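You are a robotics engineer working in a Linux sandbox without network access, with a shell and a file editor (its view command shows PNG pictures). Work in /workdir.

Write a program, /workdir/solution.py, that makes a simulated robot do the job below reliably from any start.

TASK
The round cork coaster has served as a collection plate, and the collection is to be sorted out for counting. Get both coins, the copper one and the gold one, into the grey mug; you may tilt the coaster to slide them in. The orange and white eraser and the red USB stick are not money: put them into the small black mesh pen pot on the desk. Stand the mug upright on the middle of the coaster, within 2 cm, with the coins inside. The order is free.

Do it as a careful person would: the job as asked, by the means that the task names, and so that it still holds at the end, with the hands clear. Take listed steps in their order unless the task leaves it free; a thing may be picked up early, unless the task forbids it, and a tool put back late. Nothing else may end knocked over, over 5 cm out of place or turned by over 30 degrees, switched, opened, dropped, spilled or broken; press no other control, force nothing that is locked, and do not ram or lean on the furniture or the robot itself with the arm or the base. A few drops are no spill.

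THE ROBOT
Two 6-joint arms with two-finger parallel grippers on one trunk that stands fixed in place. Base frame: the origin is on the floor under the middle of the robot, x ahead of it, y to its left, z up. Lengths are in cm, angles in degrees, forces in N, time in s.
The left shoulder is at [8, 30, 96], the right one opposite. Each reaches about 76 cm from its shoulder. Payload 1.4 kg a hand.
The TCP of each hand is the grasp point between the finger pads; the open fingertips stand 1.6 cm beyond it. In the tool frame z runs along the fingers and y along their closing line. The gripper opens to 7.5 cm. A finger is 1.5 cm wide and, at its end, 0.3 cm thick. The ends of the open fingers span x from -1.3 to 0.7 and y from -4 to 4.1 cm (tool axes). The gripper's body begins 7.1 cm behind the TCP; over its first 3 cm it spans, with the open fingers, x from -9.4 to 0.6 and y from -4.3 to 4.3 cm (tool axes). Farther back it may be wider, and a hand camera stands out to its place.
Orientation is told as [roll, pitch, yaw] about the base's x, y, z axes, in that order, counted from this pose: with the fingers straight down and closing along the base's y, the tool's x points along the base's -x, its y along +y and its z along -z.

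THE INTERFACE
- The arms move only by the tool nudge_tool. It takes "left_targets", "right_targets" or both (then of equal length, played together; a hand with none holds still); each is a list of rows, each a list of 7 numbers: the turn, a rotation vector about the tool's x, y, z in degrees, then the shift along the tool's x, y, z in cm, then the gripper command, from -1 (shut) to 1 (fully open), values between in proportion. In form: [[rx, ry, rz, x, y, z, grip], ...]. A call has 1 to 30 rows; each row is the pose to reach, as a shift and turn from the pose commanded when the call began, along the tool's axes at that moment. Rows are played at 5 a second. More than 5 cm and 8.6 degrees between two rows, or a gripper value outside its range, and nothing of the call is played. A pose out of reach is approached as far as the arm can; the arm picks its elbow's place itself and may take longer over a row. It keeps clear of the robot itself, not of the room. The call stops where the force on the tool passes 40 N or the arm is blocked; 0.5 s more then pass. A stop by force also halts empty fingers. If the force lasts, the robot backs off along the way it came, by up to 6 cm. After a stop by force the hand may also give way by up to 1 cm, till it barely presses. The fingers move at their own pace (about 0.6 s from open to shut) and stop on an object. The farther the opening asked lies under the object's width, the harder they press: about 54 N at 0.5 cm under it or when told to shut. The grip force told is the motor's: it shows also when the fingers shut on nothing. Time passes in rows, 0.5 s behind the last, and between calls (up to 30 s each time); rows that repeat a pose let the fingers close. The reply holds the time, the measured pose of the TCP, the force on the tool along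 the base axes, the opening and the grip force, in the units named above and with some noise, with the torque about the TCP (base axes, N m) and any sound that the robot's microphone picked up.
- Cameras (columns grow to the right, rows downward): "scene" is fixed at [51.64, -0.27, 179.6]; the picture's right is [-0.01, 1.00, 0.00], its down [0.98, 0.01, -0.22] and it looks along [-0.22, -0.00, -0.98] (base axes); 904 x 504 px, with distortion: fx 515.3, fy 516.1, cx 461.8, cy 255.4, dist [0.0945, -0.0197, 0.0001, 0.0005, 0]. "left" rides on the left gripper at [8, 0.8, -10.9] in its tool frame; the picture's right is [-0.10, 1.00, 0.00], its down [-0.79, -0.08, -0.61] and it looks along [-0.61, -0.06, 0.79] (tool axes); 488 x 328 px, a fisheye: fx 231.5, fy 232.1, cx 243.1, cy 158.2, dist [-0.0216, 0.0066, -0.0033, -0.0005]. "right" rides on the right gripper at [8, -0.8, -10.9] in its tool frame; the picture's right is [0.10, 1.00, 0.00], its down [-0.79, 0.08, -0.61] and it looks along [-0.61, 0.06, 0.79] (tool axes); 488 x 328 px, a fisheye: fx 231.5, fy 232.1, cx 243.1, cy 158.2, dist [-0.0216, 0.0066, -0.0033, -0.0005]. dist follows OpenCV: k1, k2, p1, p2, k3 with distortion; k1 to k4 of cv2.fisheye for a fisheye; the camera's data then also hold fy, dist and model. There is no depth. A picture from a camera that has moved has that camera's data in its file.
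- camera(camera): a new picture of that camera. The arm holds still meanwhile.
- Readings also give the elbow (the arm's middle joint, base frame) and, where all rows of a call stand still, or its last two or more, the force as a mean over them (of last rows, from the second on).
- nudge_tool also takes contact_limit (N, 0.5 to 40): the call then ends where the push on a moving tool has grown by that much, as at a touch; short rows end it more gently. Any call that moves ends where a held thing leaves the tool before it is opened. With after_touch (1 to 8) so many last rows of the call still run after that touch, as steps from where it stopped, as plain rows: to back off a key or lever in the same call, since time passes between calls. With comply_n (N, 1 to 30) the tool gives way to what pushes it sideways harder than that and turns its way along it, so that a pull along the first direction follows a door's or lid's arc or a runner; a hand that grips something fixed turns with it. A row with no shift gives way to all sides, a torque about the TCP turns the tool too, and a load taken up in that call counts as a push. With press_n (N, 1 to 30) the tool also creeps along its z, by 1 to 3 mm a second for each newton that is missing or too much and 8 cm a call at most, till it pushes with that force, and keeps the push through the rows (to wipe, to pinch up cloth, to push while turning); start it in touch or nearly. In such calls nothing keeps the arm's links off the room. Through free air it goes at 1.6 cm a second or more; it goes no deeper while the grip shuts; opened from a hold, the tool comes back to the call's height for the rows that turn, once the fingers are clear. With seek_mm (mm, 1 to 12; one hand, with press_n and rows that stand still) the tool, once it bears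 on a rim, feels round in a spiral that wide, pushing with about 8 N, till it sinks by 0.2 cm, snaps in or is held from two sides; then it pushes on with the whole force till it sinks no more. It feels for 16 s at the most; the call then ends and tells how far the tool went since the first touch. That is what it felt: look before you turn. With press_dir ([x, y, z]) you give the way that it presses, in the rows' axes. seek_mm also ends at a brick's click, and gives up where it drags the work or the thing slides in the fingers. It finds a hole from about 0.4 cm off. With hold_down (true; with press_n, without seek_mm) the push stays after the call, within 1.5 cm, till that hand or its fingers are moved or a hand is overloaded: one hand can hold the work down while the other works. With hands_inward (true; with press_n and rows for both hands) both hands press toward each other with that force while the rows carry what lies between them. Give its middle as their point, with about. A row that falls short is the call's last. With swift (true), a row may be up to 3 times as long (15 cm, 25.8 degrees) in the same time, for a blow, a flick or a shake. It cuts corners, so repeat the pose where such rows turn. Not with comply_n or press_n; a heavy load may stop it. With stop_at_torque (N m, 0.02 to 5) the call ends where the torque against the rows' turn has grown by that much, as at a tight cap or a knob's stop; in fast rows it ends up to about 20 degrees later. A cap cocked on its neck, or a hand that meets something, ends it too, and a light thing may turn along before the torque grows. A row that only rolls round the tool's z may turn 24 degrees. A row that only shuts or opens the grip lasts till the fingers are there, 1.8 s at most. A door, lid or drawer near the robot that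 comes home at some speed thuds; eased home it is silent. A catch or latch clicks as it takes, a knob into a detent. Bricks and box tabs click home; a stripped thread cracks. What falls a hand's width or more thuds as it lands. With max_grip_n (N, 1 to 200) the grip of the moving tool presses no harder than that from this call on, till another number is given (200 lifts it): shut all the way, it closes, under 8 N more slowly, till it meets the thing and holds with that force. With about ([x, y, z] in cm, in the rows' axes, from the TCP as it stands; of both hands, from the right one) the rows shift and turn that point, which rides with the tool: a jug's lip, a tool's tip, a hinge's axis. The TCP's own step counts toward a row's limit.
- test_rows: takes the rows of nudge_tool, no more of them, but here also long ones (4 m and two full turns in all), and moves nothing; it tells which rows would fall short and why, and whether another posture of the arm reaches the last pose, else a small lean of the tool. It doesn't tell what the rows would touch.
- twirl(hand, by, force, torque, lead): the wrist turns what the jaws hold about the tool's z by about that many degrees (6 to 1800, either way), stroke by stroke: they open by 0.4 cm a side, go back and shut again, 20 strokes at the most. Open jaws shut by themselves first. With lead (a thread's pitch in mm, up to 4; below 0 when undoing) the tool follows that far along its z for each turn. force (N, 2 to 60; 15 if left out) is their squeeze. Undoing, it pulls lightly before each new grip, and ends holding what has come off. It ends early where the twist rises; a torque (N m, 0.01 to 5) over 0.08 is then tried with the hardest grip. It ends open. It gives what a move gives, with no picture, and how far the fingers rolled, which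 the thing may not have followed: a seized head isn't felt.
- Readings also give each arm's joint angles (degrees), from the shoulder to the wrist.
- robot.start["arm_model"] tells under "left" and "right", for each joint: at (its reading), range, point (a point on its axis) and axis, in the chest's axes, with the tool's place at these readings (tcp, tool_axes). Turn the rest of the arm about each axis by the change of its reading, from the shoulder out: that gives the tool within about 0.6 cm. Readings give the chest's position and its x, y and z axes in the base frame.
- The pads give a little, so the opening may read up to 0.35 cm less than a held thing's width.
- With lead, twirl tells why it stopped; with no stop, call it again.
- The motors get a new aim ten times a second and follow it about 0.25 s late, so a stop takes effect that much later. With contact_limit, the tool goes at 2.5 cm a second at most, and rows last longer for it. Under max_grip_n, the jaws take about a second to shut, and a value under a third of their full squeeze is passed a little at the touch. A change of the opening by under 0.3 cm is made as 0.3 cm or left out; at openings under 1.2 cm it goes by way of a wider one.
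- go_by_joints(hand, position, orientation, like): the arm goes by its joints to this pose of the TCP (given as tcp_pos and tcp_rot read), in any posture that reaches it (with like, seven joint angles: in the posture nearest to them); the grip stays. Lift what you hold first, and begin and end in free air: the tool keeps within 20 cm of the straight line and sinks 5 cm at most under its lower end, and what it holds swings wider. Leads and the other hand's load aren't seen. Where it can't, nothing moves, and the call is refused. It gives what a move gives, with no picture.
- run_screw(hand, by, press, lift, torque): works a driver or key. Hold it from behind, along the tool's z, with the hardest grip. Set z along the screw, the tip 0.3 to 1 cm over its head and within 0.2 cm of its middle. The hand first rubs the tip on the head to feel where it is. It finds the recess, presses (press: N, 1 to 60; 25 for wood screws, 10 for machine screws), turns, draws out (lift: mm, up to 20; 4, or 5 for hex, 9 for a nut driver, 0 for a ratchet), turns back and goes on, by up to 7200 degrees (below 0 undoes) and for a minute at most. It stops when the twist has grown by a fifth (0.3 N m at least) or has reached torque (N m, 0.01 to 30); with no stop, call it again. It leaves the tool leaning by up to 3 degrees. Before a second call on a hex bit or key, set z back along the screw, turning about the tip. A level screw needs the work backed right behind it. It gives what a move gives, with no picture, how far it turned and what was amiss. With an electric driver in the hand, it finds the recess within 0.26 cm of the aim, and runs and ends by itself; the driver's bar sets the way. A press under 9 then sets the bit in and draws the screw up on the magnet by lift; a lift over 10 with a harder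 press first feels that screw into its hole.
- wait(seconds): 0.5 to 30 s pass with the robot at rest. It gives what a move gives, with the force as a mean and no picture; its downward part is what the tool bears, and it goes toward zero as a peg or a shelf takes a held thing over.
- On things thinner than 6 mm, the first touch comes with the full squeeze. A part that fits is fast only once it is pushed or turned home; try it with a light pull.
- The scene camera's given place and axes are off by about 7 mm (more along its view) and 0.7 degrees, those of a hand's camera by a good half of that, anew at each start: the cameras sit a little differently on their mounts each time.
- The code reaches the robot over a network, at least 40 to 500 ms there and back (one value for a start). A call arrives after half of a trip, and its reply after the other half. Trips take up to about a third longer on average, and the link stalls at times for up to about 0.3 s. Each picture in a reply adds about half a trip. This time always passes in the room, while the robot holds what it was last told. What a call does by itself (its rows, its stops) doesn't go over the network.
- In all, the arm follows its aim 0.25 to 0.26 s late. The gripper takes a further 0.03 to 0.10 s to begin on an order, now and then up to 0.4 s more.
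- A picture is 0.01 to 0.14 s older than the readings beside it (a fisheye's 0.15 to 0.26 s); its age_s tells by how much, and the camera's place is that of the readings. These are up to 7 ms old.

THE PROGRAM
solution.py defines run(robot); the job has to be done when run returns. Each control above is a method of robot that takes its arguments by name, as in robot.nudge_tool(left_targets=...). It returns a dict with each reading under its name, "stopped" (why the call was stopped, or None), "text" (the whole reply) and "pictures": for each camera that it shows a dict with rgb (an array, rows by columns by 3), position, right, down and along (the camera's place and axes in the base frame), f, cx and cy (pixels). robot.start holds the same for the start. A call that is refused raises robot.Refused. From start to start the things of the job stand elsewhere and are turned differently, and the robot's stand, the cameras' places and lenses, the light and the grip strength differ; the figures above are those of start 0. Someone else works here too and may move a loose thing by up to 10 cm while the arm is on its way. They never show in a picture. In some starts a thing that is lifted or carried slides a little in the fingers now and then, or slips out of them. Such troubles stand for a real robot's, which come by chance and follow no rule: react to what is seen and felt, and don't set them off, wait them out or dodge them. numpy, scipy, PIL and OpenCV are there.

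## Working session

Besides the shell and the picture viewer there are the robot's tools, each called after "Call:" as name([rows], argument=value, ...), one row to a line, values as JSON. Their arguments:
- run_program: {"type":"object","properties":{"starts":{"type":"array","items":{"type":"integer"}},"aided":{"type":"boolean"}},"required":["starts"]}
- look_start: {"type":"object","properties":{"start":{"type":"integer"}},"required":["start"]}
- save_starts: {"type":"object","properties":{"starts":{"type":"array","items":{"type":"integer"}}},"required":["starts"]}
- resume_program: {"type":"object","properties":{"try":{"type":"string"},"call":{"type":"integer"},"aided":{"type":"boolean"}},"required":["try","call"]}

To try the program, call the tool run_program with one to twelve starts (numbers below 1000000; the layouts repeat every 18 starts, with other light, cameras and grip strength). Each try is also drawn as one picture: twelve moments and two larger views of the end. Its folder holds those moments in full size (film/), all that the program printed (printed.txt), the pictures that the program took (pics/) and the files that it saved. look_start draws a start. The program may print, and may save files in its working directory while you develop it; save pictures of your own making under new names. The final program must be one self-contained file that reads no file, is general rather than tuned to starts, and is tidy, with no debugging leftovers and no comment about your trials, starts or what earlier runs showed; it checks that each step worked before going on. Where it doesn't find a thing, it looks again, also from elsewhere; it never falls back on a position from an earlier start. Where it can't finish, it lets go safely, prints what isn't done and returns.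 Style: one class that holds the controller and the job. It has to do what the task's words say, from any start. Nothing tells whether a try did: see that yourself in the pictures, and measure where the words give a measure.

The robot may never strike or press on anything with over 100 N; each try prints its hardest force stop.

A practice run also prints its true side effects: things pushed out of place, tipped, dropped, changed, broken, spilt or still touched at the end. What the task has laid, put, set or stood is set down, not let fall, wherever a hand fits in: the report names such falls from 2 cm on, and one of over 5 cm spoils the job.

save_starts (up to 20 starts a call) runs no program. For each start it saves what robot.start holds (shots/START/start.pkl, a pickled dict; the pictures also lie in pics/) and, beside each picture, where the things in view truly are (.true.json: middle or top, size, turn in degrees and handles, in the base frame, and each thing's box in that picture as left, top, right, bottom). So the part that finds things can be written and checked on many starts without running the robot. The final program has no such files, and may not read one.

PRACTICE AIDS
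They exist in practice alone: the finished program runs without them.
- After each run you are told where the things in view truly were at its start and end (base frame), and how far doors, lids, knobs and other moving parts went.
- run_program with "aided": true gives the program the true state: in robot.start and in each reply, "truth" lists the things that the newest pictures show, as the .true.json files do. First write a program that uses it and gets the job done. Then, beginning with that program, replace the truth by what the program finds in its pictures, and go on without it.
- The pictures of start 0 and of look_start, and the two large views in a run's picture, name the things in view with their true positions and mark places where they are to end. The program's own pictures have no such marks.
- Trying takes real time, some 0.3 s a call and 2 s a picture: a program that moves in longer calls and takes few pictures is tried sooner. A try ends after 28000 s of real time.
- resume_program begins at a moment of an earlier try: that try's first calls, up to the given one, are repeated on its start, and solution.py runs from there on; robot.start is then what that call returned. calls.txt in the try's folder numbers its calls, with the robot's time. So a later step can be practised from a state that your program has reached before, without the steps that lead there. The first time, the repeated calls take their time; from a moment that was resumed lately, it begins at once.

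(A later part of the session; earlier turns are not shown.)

View /workdir/dev/v.png

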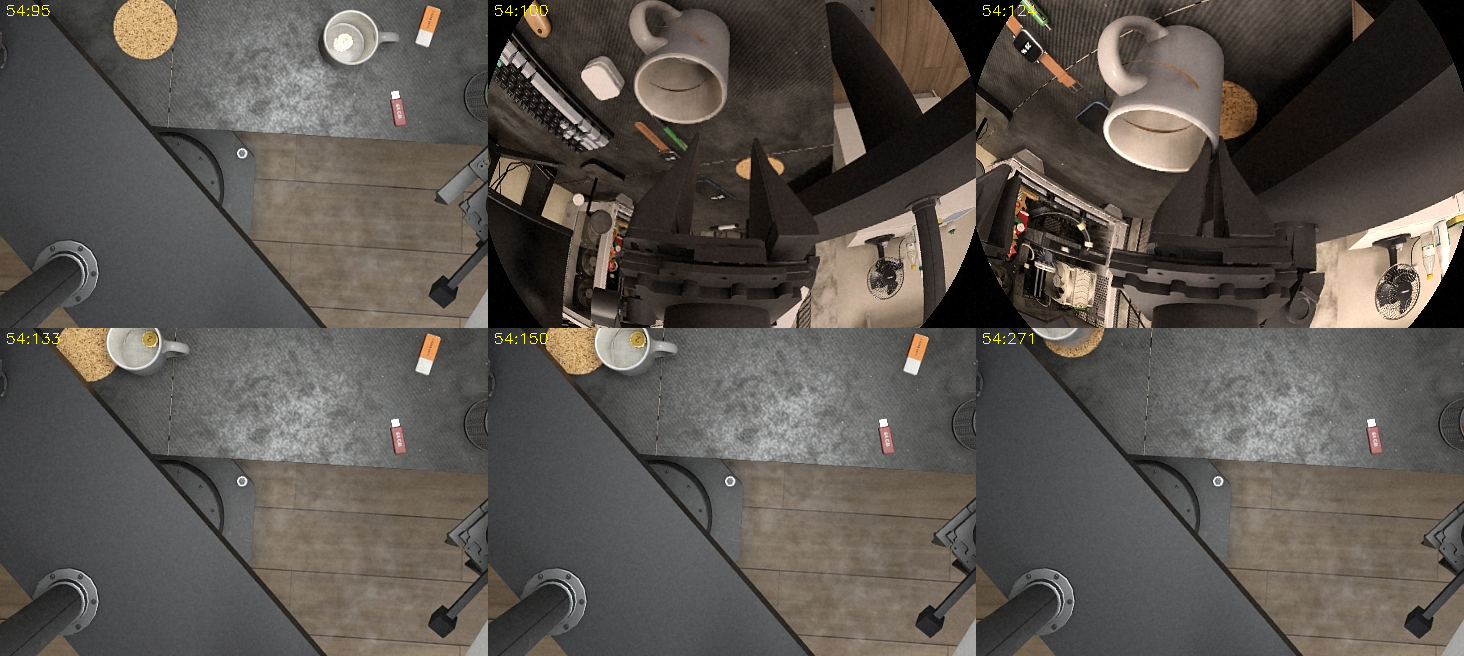

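```bash
cd /workdir && cat > dev/grips.py <<'EOF'
import glob,re,sys
for f in sorted(glob.glob('/workdir/runs/*/log.txt')):
    if f<'/workdir/runs/'+sys.argv[1]: continue
    st=None
    for l in open(f):
        m=re.search(r'grasp (\w+) (mug|coin|eraser|USB)',l)
        if m and m[2] in sys.argv[2:]: st=dict(w=[],z=[],n=m[2],e=''); continue
        if not st: continue
        m=re.search(r'\. [lr] \d+r.*-> \[(.*?)\].* w=([\d.]+)',l)
        if m: st['w'].append(float(m[2])); st['z'].append(float(m[1].split(',')[2]))
        if 'EMUL' in l: st['e']+='E'
        if 'set_down' in l: st['k']=len(st['w'])
        if 'release' in l or 'slipped out' in l or 'missed' in l:
            w=st['w']; runs=[]
            for i,x in enumerate(w):
                if not runs or runs[-1][0]!=x: runs.append([x,1])
                else: runs[-1][1]+=1
            if st['n']=='mug' or max(w)-min(w)>.05: print(f.split('/')[-2].replace('_start','/').ljust(7),st['n'],st['e'],' '.join(f'{a}x{b}' for a,b in runs),'| land %.1f'%(st['z'][-1]-st['z'][0]) if st['n']=='mug' else '')
            st=None
EOF
python3 dev/grips.py 016 mug; python3 dev/grips.py 018 coin eraser USB; ./lg 019_start56 -m | grep -B14 -A8 '!!!' | cut -c1-130
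```

```text
016/12  mug  0.59x17 | land 0.5
016/13  mug  0.61x16 | land 0.5
016/15  mug  0.51x16 | land 0.7
016/15  mug  0.57x11 | land 0.0
016/16  mug  0.6x17 | land 0.5
016/3   mug  0.61x4 0.59x4 0.0x1 | land 4.6
016/3   mug  0.54x15 | land 0.7
016/6   mug  0.62x19 | land 0.4
017/10  mug E 0.63x10 0.0x1 | land 2.6
017/10  mug  0.63x8 1.14x1 0.45x2 | land 1.9
017/10  mug  0.66x4 0.63x7 | land 0.8
017/10  mug  0.6x11 | land -0.1
017/11  mug E 0.59x10 0.0x1 | land 2.6
017/11  mug  0.59x14 | land 0.4
017/11  mug  0.57x9 | land 0.2
017/17  mug E 0.61x8 0.0x1 | land 2.8
017/17  mug  0.61x13 | land 0.4
018/10  mug  0.6x16 | land 0.5
018/11  mug  0.61x20 | land 0.0
018/11  mug  0.57x10 | land 0.1
018/14  mug  0.49x17 | land 1.0
018/17  mug  0.51x17 | land 0.4
019/54  mug  0.58x6 0.49x1 0.47x4 0.38x8 | land 1.5
019/54  mug  0.65x10 | land 0.6
019/55  mug  0.58x17 | land 0.9
019/56  mug  0.59x4 0.81x1 0.56x2 | land 0.4
019/56  mug  0.53x15 | land 0.3
019/57  mug  0.58x12 0.54x2 | land 0.7
019/58  mug  0.56x14 | land 0.5
019/58  mug  0.6x9 | land 0.0
019/58  mug  0.6x9 | land 0.0
019/59  mug  0.53x16 | land 0.5
019/60  mug  0.59x22 | land 0.5
019/61  mug  0.59x13 | land 0.8
019/62  mug  0.56x13 | land 0.8
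018/14  eraser  2.26x3 2.13x4 
019/59  USB  1.75x2 1.71x1 1.69x6 
110 . l 1r  -> [45.0,7.6,86.9] [2.8,-21.4,-4.6] w=3.58 F=[1.1,0.3,0.9]
111 . l 1r  -> [45.1,7.5,87.0] [2.6,-21.7,-4.5] w=3.58 F=[3.5,-1.8,0.5]
111 lower left [44.2,8.1,83.6] y-4/l23/r0
112 . l 2r  -> [45.6,7.4,85.9] [1.9,-22.9,-4.1] w=3.58 F=[3.7,-3.3,1.2]
113 . l 2r  -> [45.2,7.5,84.4] [2.5,-21.9,-4.5] w=3.58 F=[-0.1,0.7,1.3]
114 . l 1r  -> [45.2,7.4,83.8] [2.5,-22.0,-4.6] w=3.58 F=[-1.7,2.5,2.3]
114 grasp left mug (0.10,1.50) 200 <(72,3)>
115 . l 2r {'max_grip_n': 200} -> [45.2,7.4,83.8] [2.4,-22.1,-4.5] w=0.59 F=[0.0,0.7,2.0]
115 take_up left
116 . l 1r  -> [45.2,7.5,83.8] [2.4,-22.0,-4.5] w=0.59 F=[-1.2,0.7,-1.0]
117 . l 1r  -> [44.8,7.7,83.9] [3.2,-20.8,-4.8] w=0.59 F=[-0.4,1.2,-4.1]
118 . l 1r  -> [44.5,7.9,84.1] [3.6,-19.9,-4.9] w=0.59 F=[5.1,-2.4,-4.0]
119 . l 1r  -> [45.3,7.4,84.9] [2.1,-22.2,-4.4] w=0.81 F=[1.3,-0.9,-1.8]
119 mind_slip left
120 !!! RuntimeError('the mug slid in the fingers')
120 set_down left 3
121 . l 9r {'press_n': 4} -> [45.6,7.2,84.3] [1.8,-23.1,-4.4] w=0.56 F=[2.2,-1.4,4.7]
122 . l 4r {'press_n': 5} -> [45.6,7.2,84.2] [1.8,-23.2,-4.4] w=0.56 F=[2.8,-1.9,5.6]
122 release left 3
123 . l 2r  -> [45.6,7.3,84.3] [2.0,-23.0,-4.5] w=3.56 F=[-0.8,1.8,0.0]
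124 . l 4r  -> [46.0,6.9,86.6] [1.2,-24.0,-4.2] w=3.56 F=[4.3,-1.3,-1.6]
125 . l 2r  -> [45.6,7.2,88.2] [1.9,-23.0,-4.6] w=3.56 F=[1.0,0.8,-2.5]
125 place_mug
```

```bash
cd /workdir && python3 dev/mugs.py 019 | cut -c1-170; ./lg 019_start58 | awk '$1>90 && $1<190' | cut -c1-150
```

```text
019_start54  l err [ 0.6 -0.1] dshift [ 0.1 -0.0] aim [ 0.2 -0.1] drift [-0.1  0.1] after [ 0.0  0.0] resid [ 0.4 -0.1] drot [ 0.1  0.0  0.2]
019_start55  r err [-0.3  0.3] dshift [-0.2  0.0] aim [-0.2 -0.0] drift [ 0.3  0.3] after [-0.0  0.1] resid [-0.4  0.0] drot [-0.6 -0.3 -0.2]
019_start56  l err [-0.1  0.2] dshift [ 0.3  0.0] aim [ 0.1 -0.0] drift [ 0.5  0.2] after [ 0.0  0.0] resid [-0.7  0.0] drot [-0.9 -1.1  0.3]
019_start57  r err [-0.3 -0.5] dshift [ 0.0  0.0] aim [-0.0  0.2] drift [ 0.1 -0.3] after [-0.1 -0.0] resid [-0.5 -0.4] drot [ 1.2 -0.8 -0.1]
019_start58  l err [ 0.7  0.7] dshift [ 0.0  0.0] aim [ 0.1  0.1] drift [ 0.4  0.1] after [ 0.5  0.4] resid [ 0.2  0.6] drot [-0.8 -1.4  0.0]
019_start58  l err [ 0.4 -0.0] dshift [ 0.0  0.0] aim [ 0.1 -0.1] drift [ 0.3 -0.0] after [ 0.6  0.3] resid [-0.0  0.1] drot [-0.5 -0.8  0.2]
019_start58  l err [ 0.6  0.2] dshift [ 0.0  0.0] aim [ 0.1 -0.1] drift [ 0.2  0.1] after [ 0.6  0.3] resid [ 0.3  0.2] drot [-0.9 -1.1  0.4]
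019_start59  l err [ 0.2 -0.0] dshift [ 0.1 -0.1] aim [ 0.2  0.1] drift [ 0.0  0.1] after [ 0.6  0.4] resid [-0.0 -0.2] drot [-0.9 -0.8  0.3]
019_start60  l err [ 0.0 -0.4] dshift [ 0.9  1.0] aim [ 0.5  0.3] drift [ 0.0 -0.1] after [ 0.0  0.0] resid [-0.5 -0.5] drot [  1.8  -0.4 -25.5]
019_start61  l err [ 0.4 -0.5] dshift [ 0.0  0.0] aim [ 0.1 -0.3] drift [ 0.4  0.2] after [ 0.7  0.3] resid [-0.1 -0.4] drot [  0.8  -0.8 -25.4]
019_start62  r err [ 0.8 -0.7] dshift [-0.1  0.3] aim [ 0.1  0.4] drift [ 0.5 -0.5] after [ 0.3 -0.3] resid [ 0.2 -0.5] drot [ 1.6 -1.9 -0.9]
[ 0.25 -0.06  0.11  0.11  0.12  0.03  0.24  0.01  0.29  0.12] [ 0.38  0.38  0.29  0.29  0.18  0.19  0.18  0.22  0.31  0.20]
[-2.78  5.12  1.02 -0.28 -0.21] 0.1542621148393172
[-0.48  1.70  1.61  0.58 -0.15] 0.2319890882860957
95 move_coin
98 <scene> coaster: [31.0,13.8,75.6]  [(coaster,0.95)]
98 coin_on_desk (<scene>) 20
98 stray_coins <scene> => ()
98 place_mug
102 <left> mug: [42.8,4.0,84.5] 310.00 sh[-0.2,-0.1,-0.8] [(mug,1.0),(share,0.9,[-0.4,0.4,0.0])]
108 grasp left mug (0.10,1.50) 200 <(72,3)>
109 take_up left
114 carry left [30.8,17.9,85.9] y-5/l15/r-0
122 <left> coaster: NO  [(coaster,0.62),(share,0.0,[0.0,0.0,-0.6])]
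123 set_down left 3.00
127 place_mug
131 <scene> mug: [31.2,13.5,85.1] 320.00 [(mug,0.84)]
135 <left> mug: [31.2,13.5,85.1] 320.00 sh[-0.3,-0.4,-0.8] [(mug,1.03),(share,0.88,[-1.0,0.3,0.1])]
140 grasp left mug (0.10,1.50) 200 <(72,3)>
141 take_up left
145 carry left [30.4,18.1,85.7] y-3/l15/r0
147 set_down left 3.00
151 place_mug
155 <scene> mug: [30.9,14.2,85.1] 320.00 [(mug,0.84)]
155 <scene> coaster: [30.2,14.2,75.6]  [(coaster,0.87)]
159 <left> mug: [30.9,14.2,85.1] 320.00 sh[-0.4,-0.4,-0.8] [(mug,1.06),(share,0.86,[-0.4,-0.1,-0.1])]
164 grasp left mug (0.10,1.50) 200 <(72,3)>
165 take_up left
169 carry left [29.5,18.5,85.6] y-2/l15/r0
171 set_down left 3.00
175 place_mug
179 <scene> mug: [30.3,14.4,85.1] 320.00 [(mug,0.83)]
179 stow eraser
180 <scene> eraser None: [59.4,-1.6,75.6] 335.00 [(0.48,[59.4,-1.6])]
184 <right> eraser: [59.4,-1.6,75.6] 334.00 sh[-0.8,-1.4,-1.0] [(0.76,[60.2,-2.1])]
```

```bash
cd /workdir && wc -l src/*.py && cat src/a_head.py && cat src/c_arm.py
```

```text
   98 src/a_head.py
  370 src/b_vision.py
   99 src/c_arm.py
  910 src/d_job.py
 1477 total
"""Sorts out the collection plate: coins into the mug, the mug onto the coaster,
the eraser and the USB stick into the pen pot.

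The scene camera finds the things roughly. Before every touch the hand's own camera
finds them again, because the arms stand a little off their readings and things get moved.
Lengths are in cm; angles are in degrees unless they are joint angles.
"""
import cv2
import numpy as np
from scipy.optimize import least_squares
from scipy.spatial.transform import Rotation

HANDS = ("left", "right")
UP = np.array([0.0, 0.0, 1.0])

# The desk and the things on it.
DESK = 75.0
COASTER_RADIUS, COASTER_THICK = 5.0, 0.6
COIN_RADIUS, COIN_THICK = 1.2, 0.2
MUG_RADIUS, MUG_WALL, MUG_HEIGHT = 3.9, 0.4, 9.5
MUG_OUTLINE_SHIFT = 1.9  # the handle draws the middle of the mug's outline this far off its axis
POT_RADIUS, POT_HEIGHT = 4.0, 9.8
BARS = {  # whole length, length of the coloured part, width, height, hue of the coloured part
    "eraser": dict(length=6.2, coloured=4.0, width=2.2, height=1.2, hue=(14, 62), sleeve=True),
    "USB stick": dict(length=5.4, coloured=4.2, width=1.8, height=0.8, hue=(-25, 13), sleeve=False),
}
THINGS = ("mug", "coaster", "pen pot", *BARS)
LEAST_SCORES = {  # the match that a round thing needs at its last place, near it, and anywhere else
    "coaster": (0.45, 0.45, 0.6), "mug": (0.6, 0.6, 0.75), "pen pot": (0.36, 0.46, 0.51)}

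# The robot. Shapes of the hand are in tool axes, with y counted from the face of a finger.
FULL_OPEN, TIP = 7.5, 1.6
FINGER_FRONT = np.array([[0.55, 0.29, 1.6], [0.55, 0.45, 0.8], [0.55, 0.6, 0], [0.55, 0.77, -1],
                         [0.55, 1.18, -2], [0.55, 1.59, -3], [0.55, 2.02, -4], [0.55, 2.38, -5]])
FINGER_BACK = np.array([[-0.6, 0.03, 1.6], [-1.16, 0.05, 1], [-2.09, 0.08, 0], [-3.01, 0.13, -1],
                        [-3.93, 0.2, -2], [-4.85, 0.24, -3]])
PLATE_FRONT, PLATE_SIDE, PLATE_BOTTOM, PLATE_TOP = 16.3, 41.0, 85.0, 89.8
WORK_MIDDLE, WORK_REACH = np.array([42.0, -16.0, DESK]), 56
SHOULDERS, ARM_REACH = np.array([[8.0, 30.0], [8.0, -30.0]]), 70

# How things are handled.
TRAVEL_HEIGHT = 90.0
COIN_OPENING, RIM_OPENING, BAR_CLEARANCE = 3.7, 3.6, 1.4
RIM_GRIP_DEPTH = 2.4
MUG_LIFT = 2.0  # clears the coaster and flat clutter, and leaves a slipping mug little room to swing
NEAR = 12  # a thing is first looked for within this distance of where it was last seen
COIN_IN_HAND = np.array([[-COIN_RADIUS, 0, TIP], [COIN_RADIUS, 0, TIP]])


# ------------------------------------------------------------------ geometry

def unit(degrees):
    """Level unit vectors with the given headings."""
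    angle = np.radians(degrees)
    return np.stack([np.cos(angle), np.sin(angle), np.zeros_like(angle)], -1)


def heading(vector):
    return np.degrees(np.arctan2(vector[..., 1], vector[..., 0]))


def wrapped(degrees, period=360):
    return (degrees + period / 2) % period - period / 2


def at_height(xy, z):
    return np.array([xy[0], xy[1], z], float)


def apart(a, b):
    """Level distance between two places."""
    return float(np.hypot(a[0] - b[0], a[1] - b[1]))


def turn(vector):
    return Rotation.from_rotvec(vector, degrees=True).as_matrix()


def turn_vector(matrix):
    return Rotation.from_matrix(matrix).as_rotvec(degrees=True)


def tool_axes(yaw, lean=0.0, roll=0.0):
    """The tool's axes as columns. With a positive lean the fingers point ahead along the yaw."""
    angles = np.stack(np.broadcast_arrays(roll, -lean, yaw), -1)
    return Rotation.from_euler("xyz", angles, degrees=True).as_matrix() @ np.diag([-1.0, 1, -1])


def along_line(corners, count):
    """Points spread over each piece of a polyline."""
    share = (np.arange(count) + 0.5) / count
    return (corners[:-1, None] + np.diff(corners, axis=0)[:, None] * share[:, None]).reshape(-1, 3)


def on_fingers(points, opening):
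    """Points of one finger's shape, placed on both fingers."""
    return np.vstack([(points + [0, opening / 2, 0]) * [1, side, 1] for side in (-1, 1)])


# ------------------------------------------------------------------ the arms

def arm_of(start, hand):
    """The arm's model in the base frame, with the joint ranges that the plans keep to."""
    model = {key: np.array(value, float) for key, value in start["arm_model"][hand].items()}
    used = np.linalg.norm(model["axis"], axis=1) > 0.5
    chest, origin = np.array(start["chest axes"]).T, np.array(start["chest position"])
    axes = model["axis"][used] @ chest.T
    limits = model["range"][used] + [4, -4]
    limits[1, 0], limits[2, 0], limits[3, 1] = -12, 20, 68  # elbow not far back, arm not straight, wrist not folded
    return dict(used=used, at=np.radians(model["at"][used]), limits=np.radians(limits),
                points=model["point"][used] @ chest.T + origin, axes=axes / np.linalg.norm(axes, axis=1)[:, None],
                tcp=chest @ model["tcp"] + origin, tool=Rotation.from_matrix(chest @ model["tool_axes"].T).as_matrix())


def forward(arm, joints):
    """For rows of joint angles: the TCP, the tool's axes, and a point and the axis of each joint."""
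    rotation, shift = np.tile(np.eye(3), (len(joints), 1, 1)), np.zeros((len(joints), 3))
    points, axes = [], []
    for point, axis, angle in zip(arm["points"], arm["axes"], (joints - arm["at"]).T):
        points.append(rotation @ point + shift)
        axes.append(rotation @ axis)
        rotation = rotation @ Rotation.from_rotvec(np.outer(angle, axis)).as_matrix()
        shift = points[-1] - rotation @ point
    return rotation @ arm["tcp"] + shift, rotation @ arm["tool"], np.stack(points, 1), np.stack(axes, 1)


def inverse(arm, positions, tools):
    """Joint angles for rows of tool poses, and which of the poses they reach."""
    joints = np.tile(arm["at"], (len(positions), 1))
    joints[:, 0] = np.radians(heading(positions - arm["points"][0])) * arm["axes"][0, 2]
    for _ in range(25):
        tcp, tool, points, axes = forward(arm, joints)
        miss = np.hstack([positions - tcp, 20 * Rotation.from_matrix(tools @ tool.swapaxes(1, 2)).as_rotvec()])
        if np.abs(miss).max() < 0.02:
            break
        jacobian = np.concatenate([np.cross(axes, tcp[:, None] - points), 20 * axes], 2)
        step = np.linalg.solve(jacobian @ jacobian.swapaxes(1, 2) + np.eye(6), jacobian @ miss[..., None])[..., 0]
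        step *= 0.5 / np.maximum(np.abs(step).max(1, keepdims=True), 0.5)
        joints = np.clip(joints + step, *arm["limits"].T)
    return joints, np.abs(miss).max(1) < 0.1


def finger_shape(opening):
    """Points along the edges of both fingers."""
    front = np.vstack([FINGER_FRONT, [0.55, 2.6, -7.1]])
    back = np.vstack([FINGER_BACK, [-9.4, 0.3, -7.1]])
    edges = [np.vstack([line[:1], along_line(line, 2), line[-1:]]) for line in (front, front * [1, 0, 1], back)]
    return on_fingers(np.vstack(edges), opening)


def hand_shape(hand, opening):
    """Balls that stand for the fingers, the gripper's body and the camera: middles and radii."""
    fingers = finger_shape(opening)
    body = box(np.linspace(-9.4, 0.6, 5), np.linspace(-4.3, 4.3, 4), [-7.1, -10])
    side = 0.8 if hand == "left" else -0.8
    balls = np.array([[8, side, -10.9, 1.9], [5, side, -11.5, 1.2], [2, side, -12, 1.2],
                      [-4.4, 0, -13, 2.9], [-4.4, 0, -17, 2.9]])
    return np.vstack([fingers, body, balls[:, :3]]), np.r_[np.zeros(len(fingers) + len(body)), balls[:, 3]]


def handle_points(rim, way):
    return rim + np.outer([4.9, 6.0, 6.9, 6.9], unit(way)) - np.outer([2.2, 2.2, 3.2, 5.0], UP)


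def distance_to_tube(points, top, radius, wall):
    offset = points - top
    sideways = np.abs(np.hypot(offset[..., 0], offset[..., 1]) - radius + wall / 2) - wall / 2
    return np.hypot(np.maximum(sideways, 0), np.maximum(offset[..., 2], 0))


def choices(*values):
    """All combinations of the values, as one array for each."""
    return [grid.ravel() for grid in np.meshgrid(*[np.asarray(v, float) for v in values], indexing="ij")]


def resting_positions(place, floor, tools, aims, opening):
    """TCP positions that put each tool's point of aim over the place, with the fingertips on the floor."""
    tips = on_fingers(np.array([FINGER_FRONT[0], FINGER_BACK[0]]), opening)
    positions = place - (tools @ aims[..., None])[..., 0]
    positions[:, 2] = floor - (tools[:, 2] @ tips.T).min(1)
    return positions


def in_rows(start, path, pace):
    """The path of poses from the start, cut into steps that make a row each."""
    rows = []
    for position, tool in path:
        shift, twist = position - start[0], turn_vector(tool @ start[1].T)
        count = max(1, int(np.ceil(max(np.linalg.norm(shift) / pace, np.linalg.norm(twist) / 5.5))))
        rows += [(start[0] + shift * k / count, turn(twist * k / count) @ start[1]) for k in range(1, count + 1)]
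        start = position, tool
    return rows


def angle_between(tool, other):
    return np.linalg.norm(turn_vector(tool @ other.T), axis=-1)
```

```bash
cd /workdir && sed -n 1,420p src/d_job.py
```

```text
class Sorter:
    """Drives the arms and does the job.

    Places are kept in the scene camera's frame. Each hand has a shift and a tilt that lead
    from its readings to that frame. A step that goes wrong raises RuntimeError and is tried again;
    a thing that shows in no view at all raises LookupError.
    """

    def __init__(self, robot):
        self.robot, self.reading = robot, robot.start
        self.arms = {hand: arm_of(robot.start, hand) for hand in HANDS}
        self.home = {hand: self.read_pose(hand) for hand in HANDS}
        self.opening = dict.fromkeys(HANDS, FULL_OPEN)
        self.shift = {hand: np.zeros(3) for hand in HANDS}
        self.tilt = {hand: np.eye(3) for hand in HANDS}
        self.mounts = {hand: [] for hand in HANDS}
        self.levelled = set()
        self.places, self.yaws = {}, {}
        self.coins, self.no_coins = [], []
        self.coins_in_mug = self.mug_placings = 0
        self.coaster_is_clear = False
        self.held = self.first_view = self.last_tool = None
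        self.taken, self.failed_tools = set(), []

    # -------------------------------------------------------------- moving

    def read_pose(self, hand):
        roll, pitch, yaw = self.reading[f"{hand}_tcp_rot"]
        return np.array(self.reading[f"{hand}_tcp_pos"], float), tool_axes(yaw, -pitch, roll)

    def pose(self, hand):
        position, tool = self.read_pose(hand)
        return position + self.shift[hand], self.tilt[hand] @ tool

    def solve(self, hand, positions, tools):
        return inverse(self.arms[hand], positions - self.shift[hand], self.tilt[hand].T @ tools)

    def send(self, hand, rows, **options):
        """Plays rows of a turn and a shift. False if they were cut short."""
        grip = 2 * self.opening[hand] / FULL_OPEN - 1
        targets = [[float(value) for value in (*row, grip)] for row in rows]
        try:
            self.reading = self.robot.nudge_tool(**{f"{hand}_targets": targets}, **options)
        except self.robot.Refused as refusal:
            raise RuntimeError(f"a move was refused: {refusal}") from refusal
        stopped = self.reading["stopped"]
        if self.held and self.held["hand"] == hand and (stopped or not self.grip_is_firm()):
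            self.mind_slip(hand)
        if stopped and "left the tool" not in stopped:
            raise RuntimeError(f"the {hand} hand was {stopped}")
        return not stopped

    def grip_is_firm(self):
        hand, width = self.held["hand"], self.held["width"]
        return self.reading[f"{hand}_gripper_force"] > 4 and abs(self.reading[f"{hand}_opening"] - width) < 0.25

    def mind_slip(self, hand):
        """Holds still till a slipping thing has come to rest, and tells whether the fingers still have it."""
        self.reading = self.robot.wait(seconds=1.5)
        name, width = self.held["name"], self.reading[f"{hand}_opening"]
        if width < 0.3 * self.held["width"] + 0.1:
            self.held = None
            raise RuntimeError(f"the {name} slipped out of the fingers")
        self.held["width"] = width
        if name == "mug" and not self.held["landing"]:
            raise RuntimeError("the mug slid in the fingers")

    def play(self, hand, path, pace=3.0):
        poses = in_rows(self.pose(hand), path, pace)
        for first in range(0, len(poses), 26):
            position, tool = self.pose(hand)
            rows = [np.r_[turn_vector(tool.T @ t), tool.T @ (p - position)] for p, t in poses[first:first + 26]]
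            if not self.send(hand, rows):
                return

    def move(self, hand, position, tool, within=0.3, pace=2.0):
        """Goes straight to a pose, and makes up for what the soft joints leave of the way."""
        for attempt in range(5):
            now, now_tool = self.pose(hand)
            aside, above, twist = apart(now, position), abs(now[2] - position[2]), angle_between(tool, now_tool)
            if aside < within and above < max(within, 0.6) and twist < 1 + 2 * within:
                return
            if attempt < 4:
                self.play(hand, [(position, tool)], pace)
        if aside > 1.3 or above > 2 or twist > 5:
            raise RuntimeError(f"the {hand} hand stays {max(aside, above):.1f} cm and {twist:.0f} degrees off its aim")

    def rise(self, hand, by):
        position, tool = self.pose(hand)
        self.move(hand, position + by * UP, tool, within=1.0, pace=1.2)

    def column(self, hand, position, tool):
        """Poses from this one straight up to the travel height, leaning outward where the arm needs it."""
        if position[2] > TRAVEL_HEIGHT - 0.7:
            return [(position, tool)]
        heights = np.linspace(position[2], TRAVEL_HEIGHT, int((TRAVEL_HEIGHT - position[2]) / 2) + 2)[1:]
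        sideways = unit(heading(position - self.arms[hand]["points"][0]) - 90)
        tools = turn(np.outer(np.arange(0, 46, 3), sideways)) @ tool
        positions = np.array([at_height(position, z) for z in heights for _ in tools])
        reached = self.solve(hand, positions, np.tile(tools, (len(heights), 1, 1)))[1].reshape(len(heights), -1)
        return [(position, tool)] + [(at_height(position, z), tools[row.argmax()]) for z, row in zip(heights, reached)]

    def travel(self, hand, position, tool, within=0.3):
        """Goes to a pose over the tops of the things on the desk."""
        now, now_tool = self.pose(hand)
        if apart(now, position) > 2.5 or angle_between(tool, now_tool) > 20:
            ascent, top = self.column(hand, now, now_tool), self.column(hand, position, tool)[-1]
            ends = self.solve(hand, *map(np.array, zip(ascent[-1], top)))[0]
            steps = int(np.degrees(np.abs(ends[1] - ends[0]).max()) / 4.5) + 2
            positions, tools = forward(self.arms[hand], np.linspace(*ends, steps)[1:-1])[:2]
            across = [(at_height(p, max(p[2], TRAVEL_HEIGHT - 0.5)), self.tilt[hand] @ t)
                      for p, t in zip(positions + self.shift[hand], tools)]
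            self.play(hand, ascent[1:] + across + [top])
            self.move(hand, *top, within=1.2)
        if self.pose(hand)[0][2] > position[2] + 4:
            self.lower(hand, position, tool, within=2.0)
        self.move(hand, position, tool, within)

    def lower(self, hand, position, tool, within=0.5):
        """Goes down in short steps, and gives up as soon as something bears the hand."""
        column = self.column(hand, position, tool)[::-1]
        path = in_rows(column[0], column, 0.4)
        for _ in range(16):
            height = self.pose(hand)[0][2]
            if height < position[2] + within:
                return
            self.play(hand, [next((pose for pose in path if pose[0][2] < height - 1.5), path[-1])], 1.0)
            if self.reading[f"{hand}_wrist_force"][2] > 9:
                break
        raise RuntimeError(f"something is in the way under the {hand} hand")

    def press_down(self, hand, rows, slide=np.zeros(3), force=4, **options):
        """Bears down lightly for a number of rows, which may also slide along."""
        tool = self.pose(hand)[1]
        steps = [np.r_[0, 0, 0, tool.T @ slide * (k + 1) / rows] for k in range(rows)]
        self.send(hand, steps, press_n=force, press_dir=(-tool.T @ UP).tolist(), **options)

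    def touch_down(self, hand):
        """Goes down gently till the hand sinks no more."""
        for rows in (9, 4, 4, 4, 4):
            height = self.pose(hand)[0][2]
            self.press_down(hand, rows, force=4 if rows > 4 else 5)
            if rows == 4 and height - self.pose(hand)[0][2] < 0.12:
                return

    def set_fingers(self, hand, opening, **options):
        self.opening[hand] = min(opening, FULL_OPEN)
        self.send(hand, [np.zeros(6)] * 2, **options)

    def grasp(self, hand, name, widths, force, shape, pressing=False):
        """Shuts the fingers and checks that they hold a thing of the right width. Its shape is in the base frame."""
        before = self.opening[hand]
        if pressing:
            self.opening[hand] = 0.0
            self.press_down(hand, rows=6, max_grip_n=force)
        self.set_fingers(hand, 0.0, max_grip_n=force)
        width = self.reading[f"{hand}_opening"]
        if not widths[0] < width < widths[1]:
            self.set_fingers(hand, before)
            raise RuntimeError(f"the fingers missed the {name}: they shut to {width:.1f} cm")
        position, tool = self.pose(hand)
        self.taken.add(name)
        self.held = dict(hand=hand, name=name, width=width, pose=(position, tool), shape=(shape - position) @ tool,
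                         landing=False)

    def holds(self, name):
        return self.held is not None and self.held["name"] == name

    def release(self, hand, gap):
        width, self.held = self.held["width"], None
        self.set_fingers(hand, width + gap)
        if self.reading[f"{hand}_opening"] < min(width + gap / 2, FULL_OPEN - 0.2):
            self.set_fingers(hand, width + gap)

    def park(self, hand):
        position, tool = self.home[hand]
        if np.linalg.norm(self.read_pose(hand)[0] - position) > 2.5:
            self.travel(hand, position + self.shift[hand], self.tilt[hand] @ tool, within=1.0)

    # -------------------------------------------------------------- planning

    def room(self, hand, positions, tools, opening, target, load):
        """For each pose, how much room the hand and its load have beyond a safety margin."""
        shape, radii = hand_shape(hand, opening)
        shape, radii = np.vstack([shape, load]), np.r_[radii, np.zeros(len(load))]
        points = positions[:, None] + shape @ tools.swapaxes(1, 2)
        read = (positions - self.shift[hand])[:, None] + shape @ (self.tilt[hand].T @ tools).swapaxes(1, 2)
        plate = np.maximum(np.abs(read) - [PLATE_FRONT, PLATE_SIDE, PLATE_TOP], 0)
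        gaps = [np.linalg.norm(plate, axis=-1) - 0.4, np.where(radii > 0, points[..., 2] - DESK - 2.2, 99)]
        other, other_tool = self.pose(HANDS[hand == "left"])
        for *middle, radius in ((0, 0, -3, 6), (-4.4, 0, -11, 8), (8, 0, -11, 4)):
            gaps.append(np.linalg.norm(points - other - other_tool @ middle, axis=-1) - radius)
        for name, radius, wall in (("mug", MUG_RADIUS, MUG_WALL), ("pen pot", POT_RADIUS, 0.3)):
            if name in self.places and target != f"carried {name}":
                margin = 0.5 if name == target else 1.2
                gaps.append(distance_to_tube(points, self.places[name], radius, wall) - margin)
                if name == "mug" and name in self.yaws:
                    gaps += [np.linalg.norm(points - point, axis=-1) - 1.0 - margin
                             for point in handle_points(self.places[name], self.yaws[name])]
        return (np.min(gaps, axis=0) - radii).min(1)

    def pose_costs(self, hand, positions, tools, opening, target=None, load=np.zeros((0, 3))):
        """How awkward each pose is: infinite if out of reach or in something's way."""
        joints, reached = self.solve(hand, positions, tools)
        low, high = self.arms[hand]["limits"].T
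        strain = np.clip(1 - np.degrees(np.minimum(joints - low, high - joints)) / 14, 0, 1)
        room = self.room(hand, positions, tools, opening, target, load)
        stretch = np.linalg.norm((positions - self.arms[hand]["points"][0])[:, :2], axis=1) - 42
        cost = (strain ** 2).sum(1) + np.clip(1 - room / 2, 0, 1) ** 2 + (np.maximum(stretch, 0) / 20) ** 2
        return np.where(reached & (room > 0), cost, np.inf)

    def best_of(self, hand, costs, tools, **plan):
        """The cheapest option. It favours the hand's present heading and shuns grips that have failed."""
        swing = np.abs(wrapped(heading(tools[:, :, 1]) - heading(self.pose(hand)[1][:, 1])))
        costs = costs + 0.002 * swing + 0.2 * (swing > 12)
        for tool in self.failed_tools:
            costs = costs + 0.5 * (angle_between(tools, tool) < 20)
        best = costs.argmin()
        return dict({key: values[best] for key, values in plan.items()}, hand=hand, cost=costs[best], tool=tools[best])

    def outward(self, hand, place):
        return heading(place - self.arms[hand]["points"][0])

    def plan_look(self, hand, place, height=TRAVEL_HEIGHT):
        """A pose above a place, from which the hand's camera sees it."""
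        yaws, leans = choices(self.outward(hand, place) + np.arange(-60, 61, 20), np.arange(-20, 46, 5))
        tools, back = tool_axes(yaws, leans), np.tan(np.radians(leans)) * max(0.0, height - place[2] - 5)
        positions = at_height(place, height) - back[:, None] * unit(yaws)
        costs = np.maximum(leans / 40, -leans / 15) + self.pose_costs(hand, positions, tools, FULL_OPEN)
        return self.best_of(hand, costs, tools, position=positions)

    def plan_pinch(self, hand, coin):
        """How to pinch a coin by its edge, with both fingertips on the surface that it lies on."""
        floor, coaster = self.floor_under(coin), self.places["coaster"]
        yaws, leans = choices(self.outward(hand, coin) + np.arange(-105, 106, 7.5), [0, 8, 16, 24, 32])
        tools, aims = tool_axes(yaws, leans), np.c_[np.minimum(leans / 40, 0.4), 0 * leans, TIP + 0 * leans]
        positions = resting_positions(coin, floor, tools, aims, COIN_OPENING)
        costs = leans / 6 + sum(self.pose_costs(hand, positions + z * UP, tools, COIN_OPENING) for z in (0, 3))
        for side in (-90, 90):
            tips = coin + (COIN_OPENING / 2 + 0.15) * unit(yaws + side)
            inside = COASTER_RADIUS - np.linalg.norm((tips - coaster)[:, :2], axis=1)
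            costs += 2 * np.clip(1 - (inside if floor > DESK else -inside), 0, 2)
            for other in self.coins:
                if apart(other, coin) > 1:
                    costs += 2 * np.clip(COIN_RADIUS + 1.3 - np.linalg.norm((tips - other)[:, :2], axis=1), 0, 2)
        return self.best_of(hand, costs, tools, position=positions, aim=aims, opening=[COIN_OPENING] * len(yaws))

    def plan_bar_grip(self, hand, name):
        """How to take the eraser or the USB stick: by its sides if the arm allows, else by its ends."""
        bar, place = BARS[name], self.places[name]
        plans = []
        for quarter, width, skews in ((0, bar["width"], [-14, -7, 0, 7, 14]), (90, bar["length"], [0])):
            flips, skews, leans, rolls = choices([0, 180], skews, np.arange(4, 41, 4), [-12, -6, 0, 6, 12])
            count, opening = len(flips), min(width + 2 * BAR_CLEARANCE, FULL_OPEN)
            tools = tool_axes(self.yaws[name] + quarter + flips + skews, leans, rolls)
            aims = np.tile([0, 0, 1.15], (count, 1))
            positions = resting_positions(place, DESK, tools, aims, opening)
            costs = (skews / 16) ** 2 + (rolls * (width + 1.7) / 50) ** 2 + ((leans - 12) / 35) ** 2
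            costs += (quarter > 0) * (width / 4 + (leans / 40) ** 2)
            costs += sum(self.pose_costs(hand, positions + z * UP, tools, opening) for z in (0, 3)) / 2
            plans.append(self.best_of(hand, costs, tools, position=positions, aim=aims, lean=leans,
                                      opening=[opening] * count, width=[width] * count))
        return min(plans, key=lambda plan: plan["cost"])

    def plan_drop(self, hand, name, load, opening):
        """How to hold a load over the middle of the mug or the pen pot, as deep inside as it fits."""
        rim = self.places[name]
        yaws, leans, depths = choices(self.outward(hand, rim) + np.arange(-60, 61, 15), np.arange(5, 51, 5),
                                      [-0.8, 1.0, 1.6, 2.2, 2.8])
        tools = tool_axes(yaws, leans)
        positions = rim - tools @ load.mean(0)
        positions[:, 2] = rim[2] - depths - (tools[:, 2] @ np.vstack([load, finger_shape(opening)]).T).min(1)
        costs = ((leans - 20) / 30) ** 2 - 0.6 * depths + self.pose_costs(hand, positions, tools, opening, name, load)
        return self.best_of(hand, costs, tools, position=positions)

    def plan_mug_move(self, hand, goal):
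        """How to take the mug by its wall and carry it upright till its rim's middle is at the goal."""
        rim = self.places["mug"]
        yaws, sides, leans, swings = choices(self.outward(hand, rim) + np.arange(-90, 91, 15), [-90, 90],
                                             np.arange(0, 46, 7.5), [-50, -25, 0, 25, 50])
        tools, spokes = tool_axes(yaws, leans), (MUG_RADIUS - MUG_WALL / 2) * unit(yaws + sides)
        offsets = spokes - tools @ [0, 0, TIP] - RIM_GRIP_DEPTH * UP
        costs = ((leans - 18) / 30) ** 2 + (swings / 70) ** 2
        costs += 3 * np.clip(1 - np.abs(wrapped(yaws + sides - self.yaws["mug"])) / 80, 0, 1)
        room = goal[0] - self.shift[hand][0] - PLATE_FRONT
        costs += 3 * (room + 7.5 * unit(self.yaws["mug"] + swings)[:, 0] < 2) + (np.inf if room < MUG_RADIUS + 1 else 0)
        costs += self.pose_costs(hand, rim + offsets, tools, RIM_OPENING, "mug")
        for share, lift in ((0, MUG_LIFT), (0.5, MUG_LIFT), (1, MUG_LIFT), (1, 0)):
            swing, middle = turn(np.outer(share * swings, UP)), rim + share * (goal - rim) + lift * UP
            positions = middle + (swing @ offsets[..., None])[..., 0]
            costs += self.pose_costs(hand, positions, swing @ tools, RIM_OPENING, "carried mug") / 2
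        return self.best_of(hand, costs, tools, position=rim + offsets, swing=swings)

    def best_hand(self, cost, job):
        costs = {hand: cost(hand) for hand in HANDS}
        hand = min(costs, key=costs.get)
        if np.isinf(costs[hand]):
            raise RuntimeError(f"neither arm can {job}")
        return hand

    def nearest_hand(self, name):
        return self.best_hand(lambda hand: self.plan_look(hand, self.places[name])["cost"], f"reach the {name}")

    # -------------------------------------------------------------- seeing

    def view(self, camera):
        """A new picture, with the camera's corrected place and a mask of what the robot itself hides."""
        if camera in HANDS:
            self.reading = self.robot.wait(seconds=0.5)
        picture = self.robot.camera(camera=camera)["pictures"][camera]
        view = dict(picture, rgb=balanced(picture["rgb"]), camera=camera, position=np.array(picture["position"]),
                    axes=np.column_stack([picture[key] for key in ("right", "down", "along")]),
                    clear=np.ones(picture["rgb"].shape[:2], np.float32))
        return self.hand_view(camera, view) if camera in HANDS else self.scene_view(view)

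    def scene_view(self, view):
        shift = (self.shift["left"] + self.shift["right"]) * [0.4, 0.4, 0]
        hide(view, shift + box([-8, PLATE_FRONT], [-PLATE_SIDE, 0, PLATE_SIDE], [PLATE_BOTTOM, PLATE_TOP]))
        for hand, arm in self.arms.items():
            joints = np.radians(np.array(self.reading[f"{hand}_joint angles"])[None, arm["used"]])
            points = shift + forward(arm, joints)[2][0]
            for link in zip(points[:-1], points[1:]):
                hide(view, np.vstack([cylinder(end, 5.0, 0) for end in link]))
            position, tool = self.read_pose(hand)
            hide(view, shift + position + hand_shape(hand, self.reading[f"{hand}_opening"])[0] @ tool.T)
        return dict(view, pivot=view["position"], doubt=(0, 0), clear=cv2.erode(view["clear"], np.ones((9, 9))))

    def hand_view(self, hand, view):
        position, tool = self.read_pose(hand)
        opening = self.reading[f"{hand}_opening"]
        view.update(position=tool.T @ (view["position"] - position), axes=tool.T @ view["axes"])
        if opening > FULL_OPEN - 0.1 and len(self.mounts[hand]) < 3:
            self.mounts[hand].append(mount_shift(view, opening))
        if self.mounts[hand]:
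            view["position"] = view["position"] + max(self.mounts[hand], key=lambda found: found[1])[0]
        view["clear"][:] = 0
        cv2.circle(view["clear"], (int(view["cx"]), int(view["cy"])), int(view["f"]), 1, -1)
        for finger in np.split(finger_shape(opening), 2):
            hide(view, finger)
        hide(view, box([-9.4, 0.6], np.linspace(-6, 6, 7), [-7.1, -12]))
        view["past load"] = view["clear"].copy()
        if self.held and self.held["hand"] == hand:
            hide(view, self.held["shape"])
        view["clear"] = cv2.erode(view["clear"], np.ones((5, 5)))
        view["doubt"] = (2, 0.6) if hand in self.levelled else (4, 1.2)
        return dict(posed(view, *self.pose(hand)), unposed=view)

    def floor_under(self, place):
        on_coaster = "coaster" in self.places and apart(place, self.places["coaster"]) < COASTER_RADIUS - 0.4
        return DESK + COASTER_THICK * on_coaster

    def news(self, view, *places):
        """A scene view that is blocked wherever it still looks as it did at first, except round the given places."""
        now, before = (blurred(log_colours(v["rgb"]), 1.5) for v in (view, self.first_view))
        change = np.abs(now - before - np.median(now - before, axis=(0, 1))).max(-1)
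        changed = ((change > 0.12) | (self.first_view["clear"] == 0)).astype(np.float32)
        for place in places:
            cv2.circle(changed, project(view, place).astype(int).tolist(), 18, 1, -1)
        return dict(view, clear=view["clear"] * cv2.dilate(changed, np.ones((21, 21))))

    def spot(self, view, name, reach=NEAR):
        """Looks for a thing round its last place or, without a reach, anywhere in the view, and notes its place."""
        camera = view["camera"]
        if reach and name in self.places:
            centre = self.places[name]
        else:
            centre, reach = (WORK_MIDDLE, WORK_REACH) if camera == "scene" else (self.pose(camera)[0], 16)
        if camera in HANDS:
            view = posed(view["unposed"], *self.pose(camera))
        place = (self.spot_bar if name in BARS else self.spot_round_thing)(view, name, centre, reach)
        if place is None:
            return False
        if camera in HANDS and name in self.places:
            shift = self.shift[camera] + (self.places[name] - place) * [1, 1, 0]
            if apart(self.places[name], place) < 3.5 and np.hypot(*shift[:2]) < 6:
                self.shift[camera] = shift  # the thing wasn't moved: it is the hand that stands off
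                return True
        self.places[name] = place
        return True

    def spot_bar(self, view, name, centre, reach):
        """The middle of the eraser or the USB stick. From close by, its known heading tells which end is which."""
        if view["camera"] == "scene" and name in self.taken:
            view = self.news(view, self.places[name])
        found = find_bar(view, name, centre, reach)
        if found is None:
            return None
        place, yaw = found
        if view["position"][2] < TRAVEL_HEIGHT + 3 and apart(place, centre) < 3.5:
            turned = wrapped(yaw - self.yaws[name])
            if abs(turned) > 150:
                place, yaw = place - (BARS[name]["length"] - BARS[name]["coloured"]) * unit(yaw), yaw - 180
            elif abs(turned) > 30:
                return None
        self.yaws[name] = yaw
        return place

    def spot_round_thing(self, view, name, centre, reach):
        """The middle of a round thing's top. In a hand's view it also shows the hand's true tilt and height."""
        camera = view["camera"]
        if name == "coaster" and "mug" in self.places and not self.holds("mug"):
            view = dict(view, clear=view["clear"].copy())
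            hide(view, cylinder(self.places["mug"], MUG_RADIUS + 0.1, MUG_HEIGHT))
        floor = self.floor_under(self.places["mug"]) if "mug" in self.places else DESK
        found = find_round_thing(view, name, centre, reach, floor)
        if found is None and name == "mug" and 5.3 < apart(centre, self.places.get("coaster", centre)) < 10:
            lean = 7 * unit(heading(centre - self.places["coaster"]) + 90)  # half on the coaster, it leans away
            view = dict(corrected(dict(view, pivot=centre), np.r_[-lean[:2], -0.45]), pivot=view["pivot"])
            found = find_round_thing(view, name, centre, reach, floor)
        if found is None:
            return None
        place, error = found
        if camera in HANDS:
            self.tilt[camera] = turn([*error[:2], 0]) @ self.tilt[camera]
            self.shift[camera][2] += error[2]
        if name == "mug" and (camera == "scene" or name not in self.yaws):
            scores = handle_scores(corrected(view, error), place)
            if scores.max() > 0.07 or name not in self.yaws:
                self.yaws[name] = 10.0 * scores.argmax()
```

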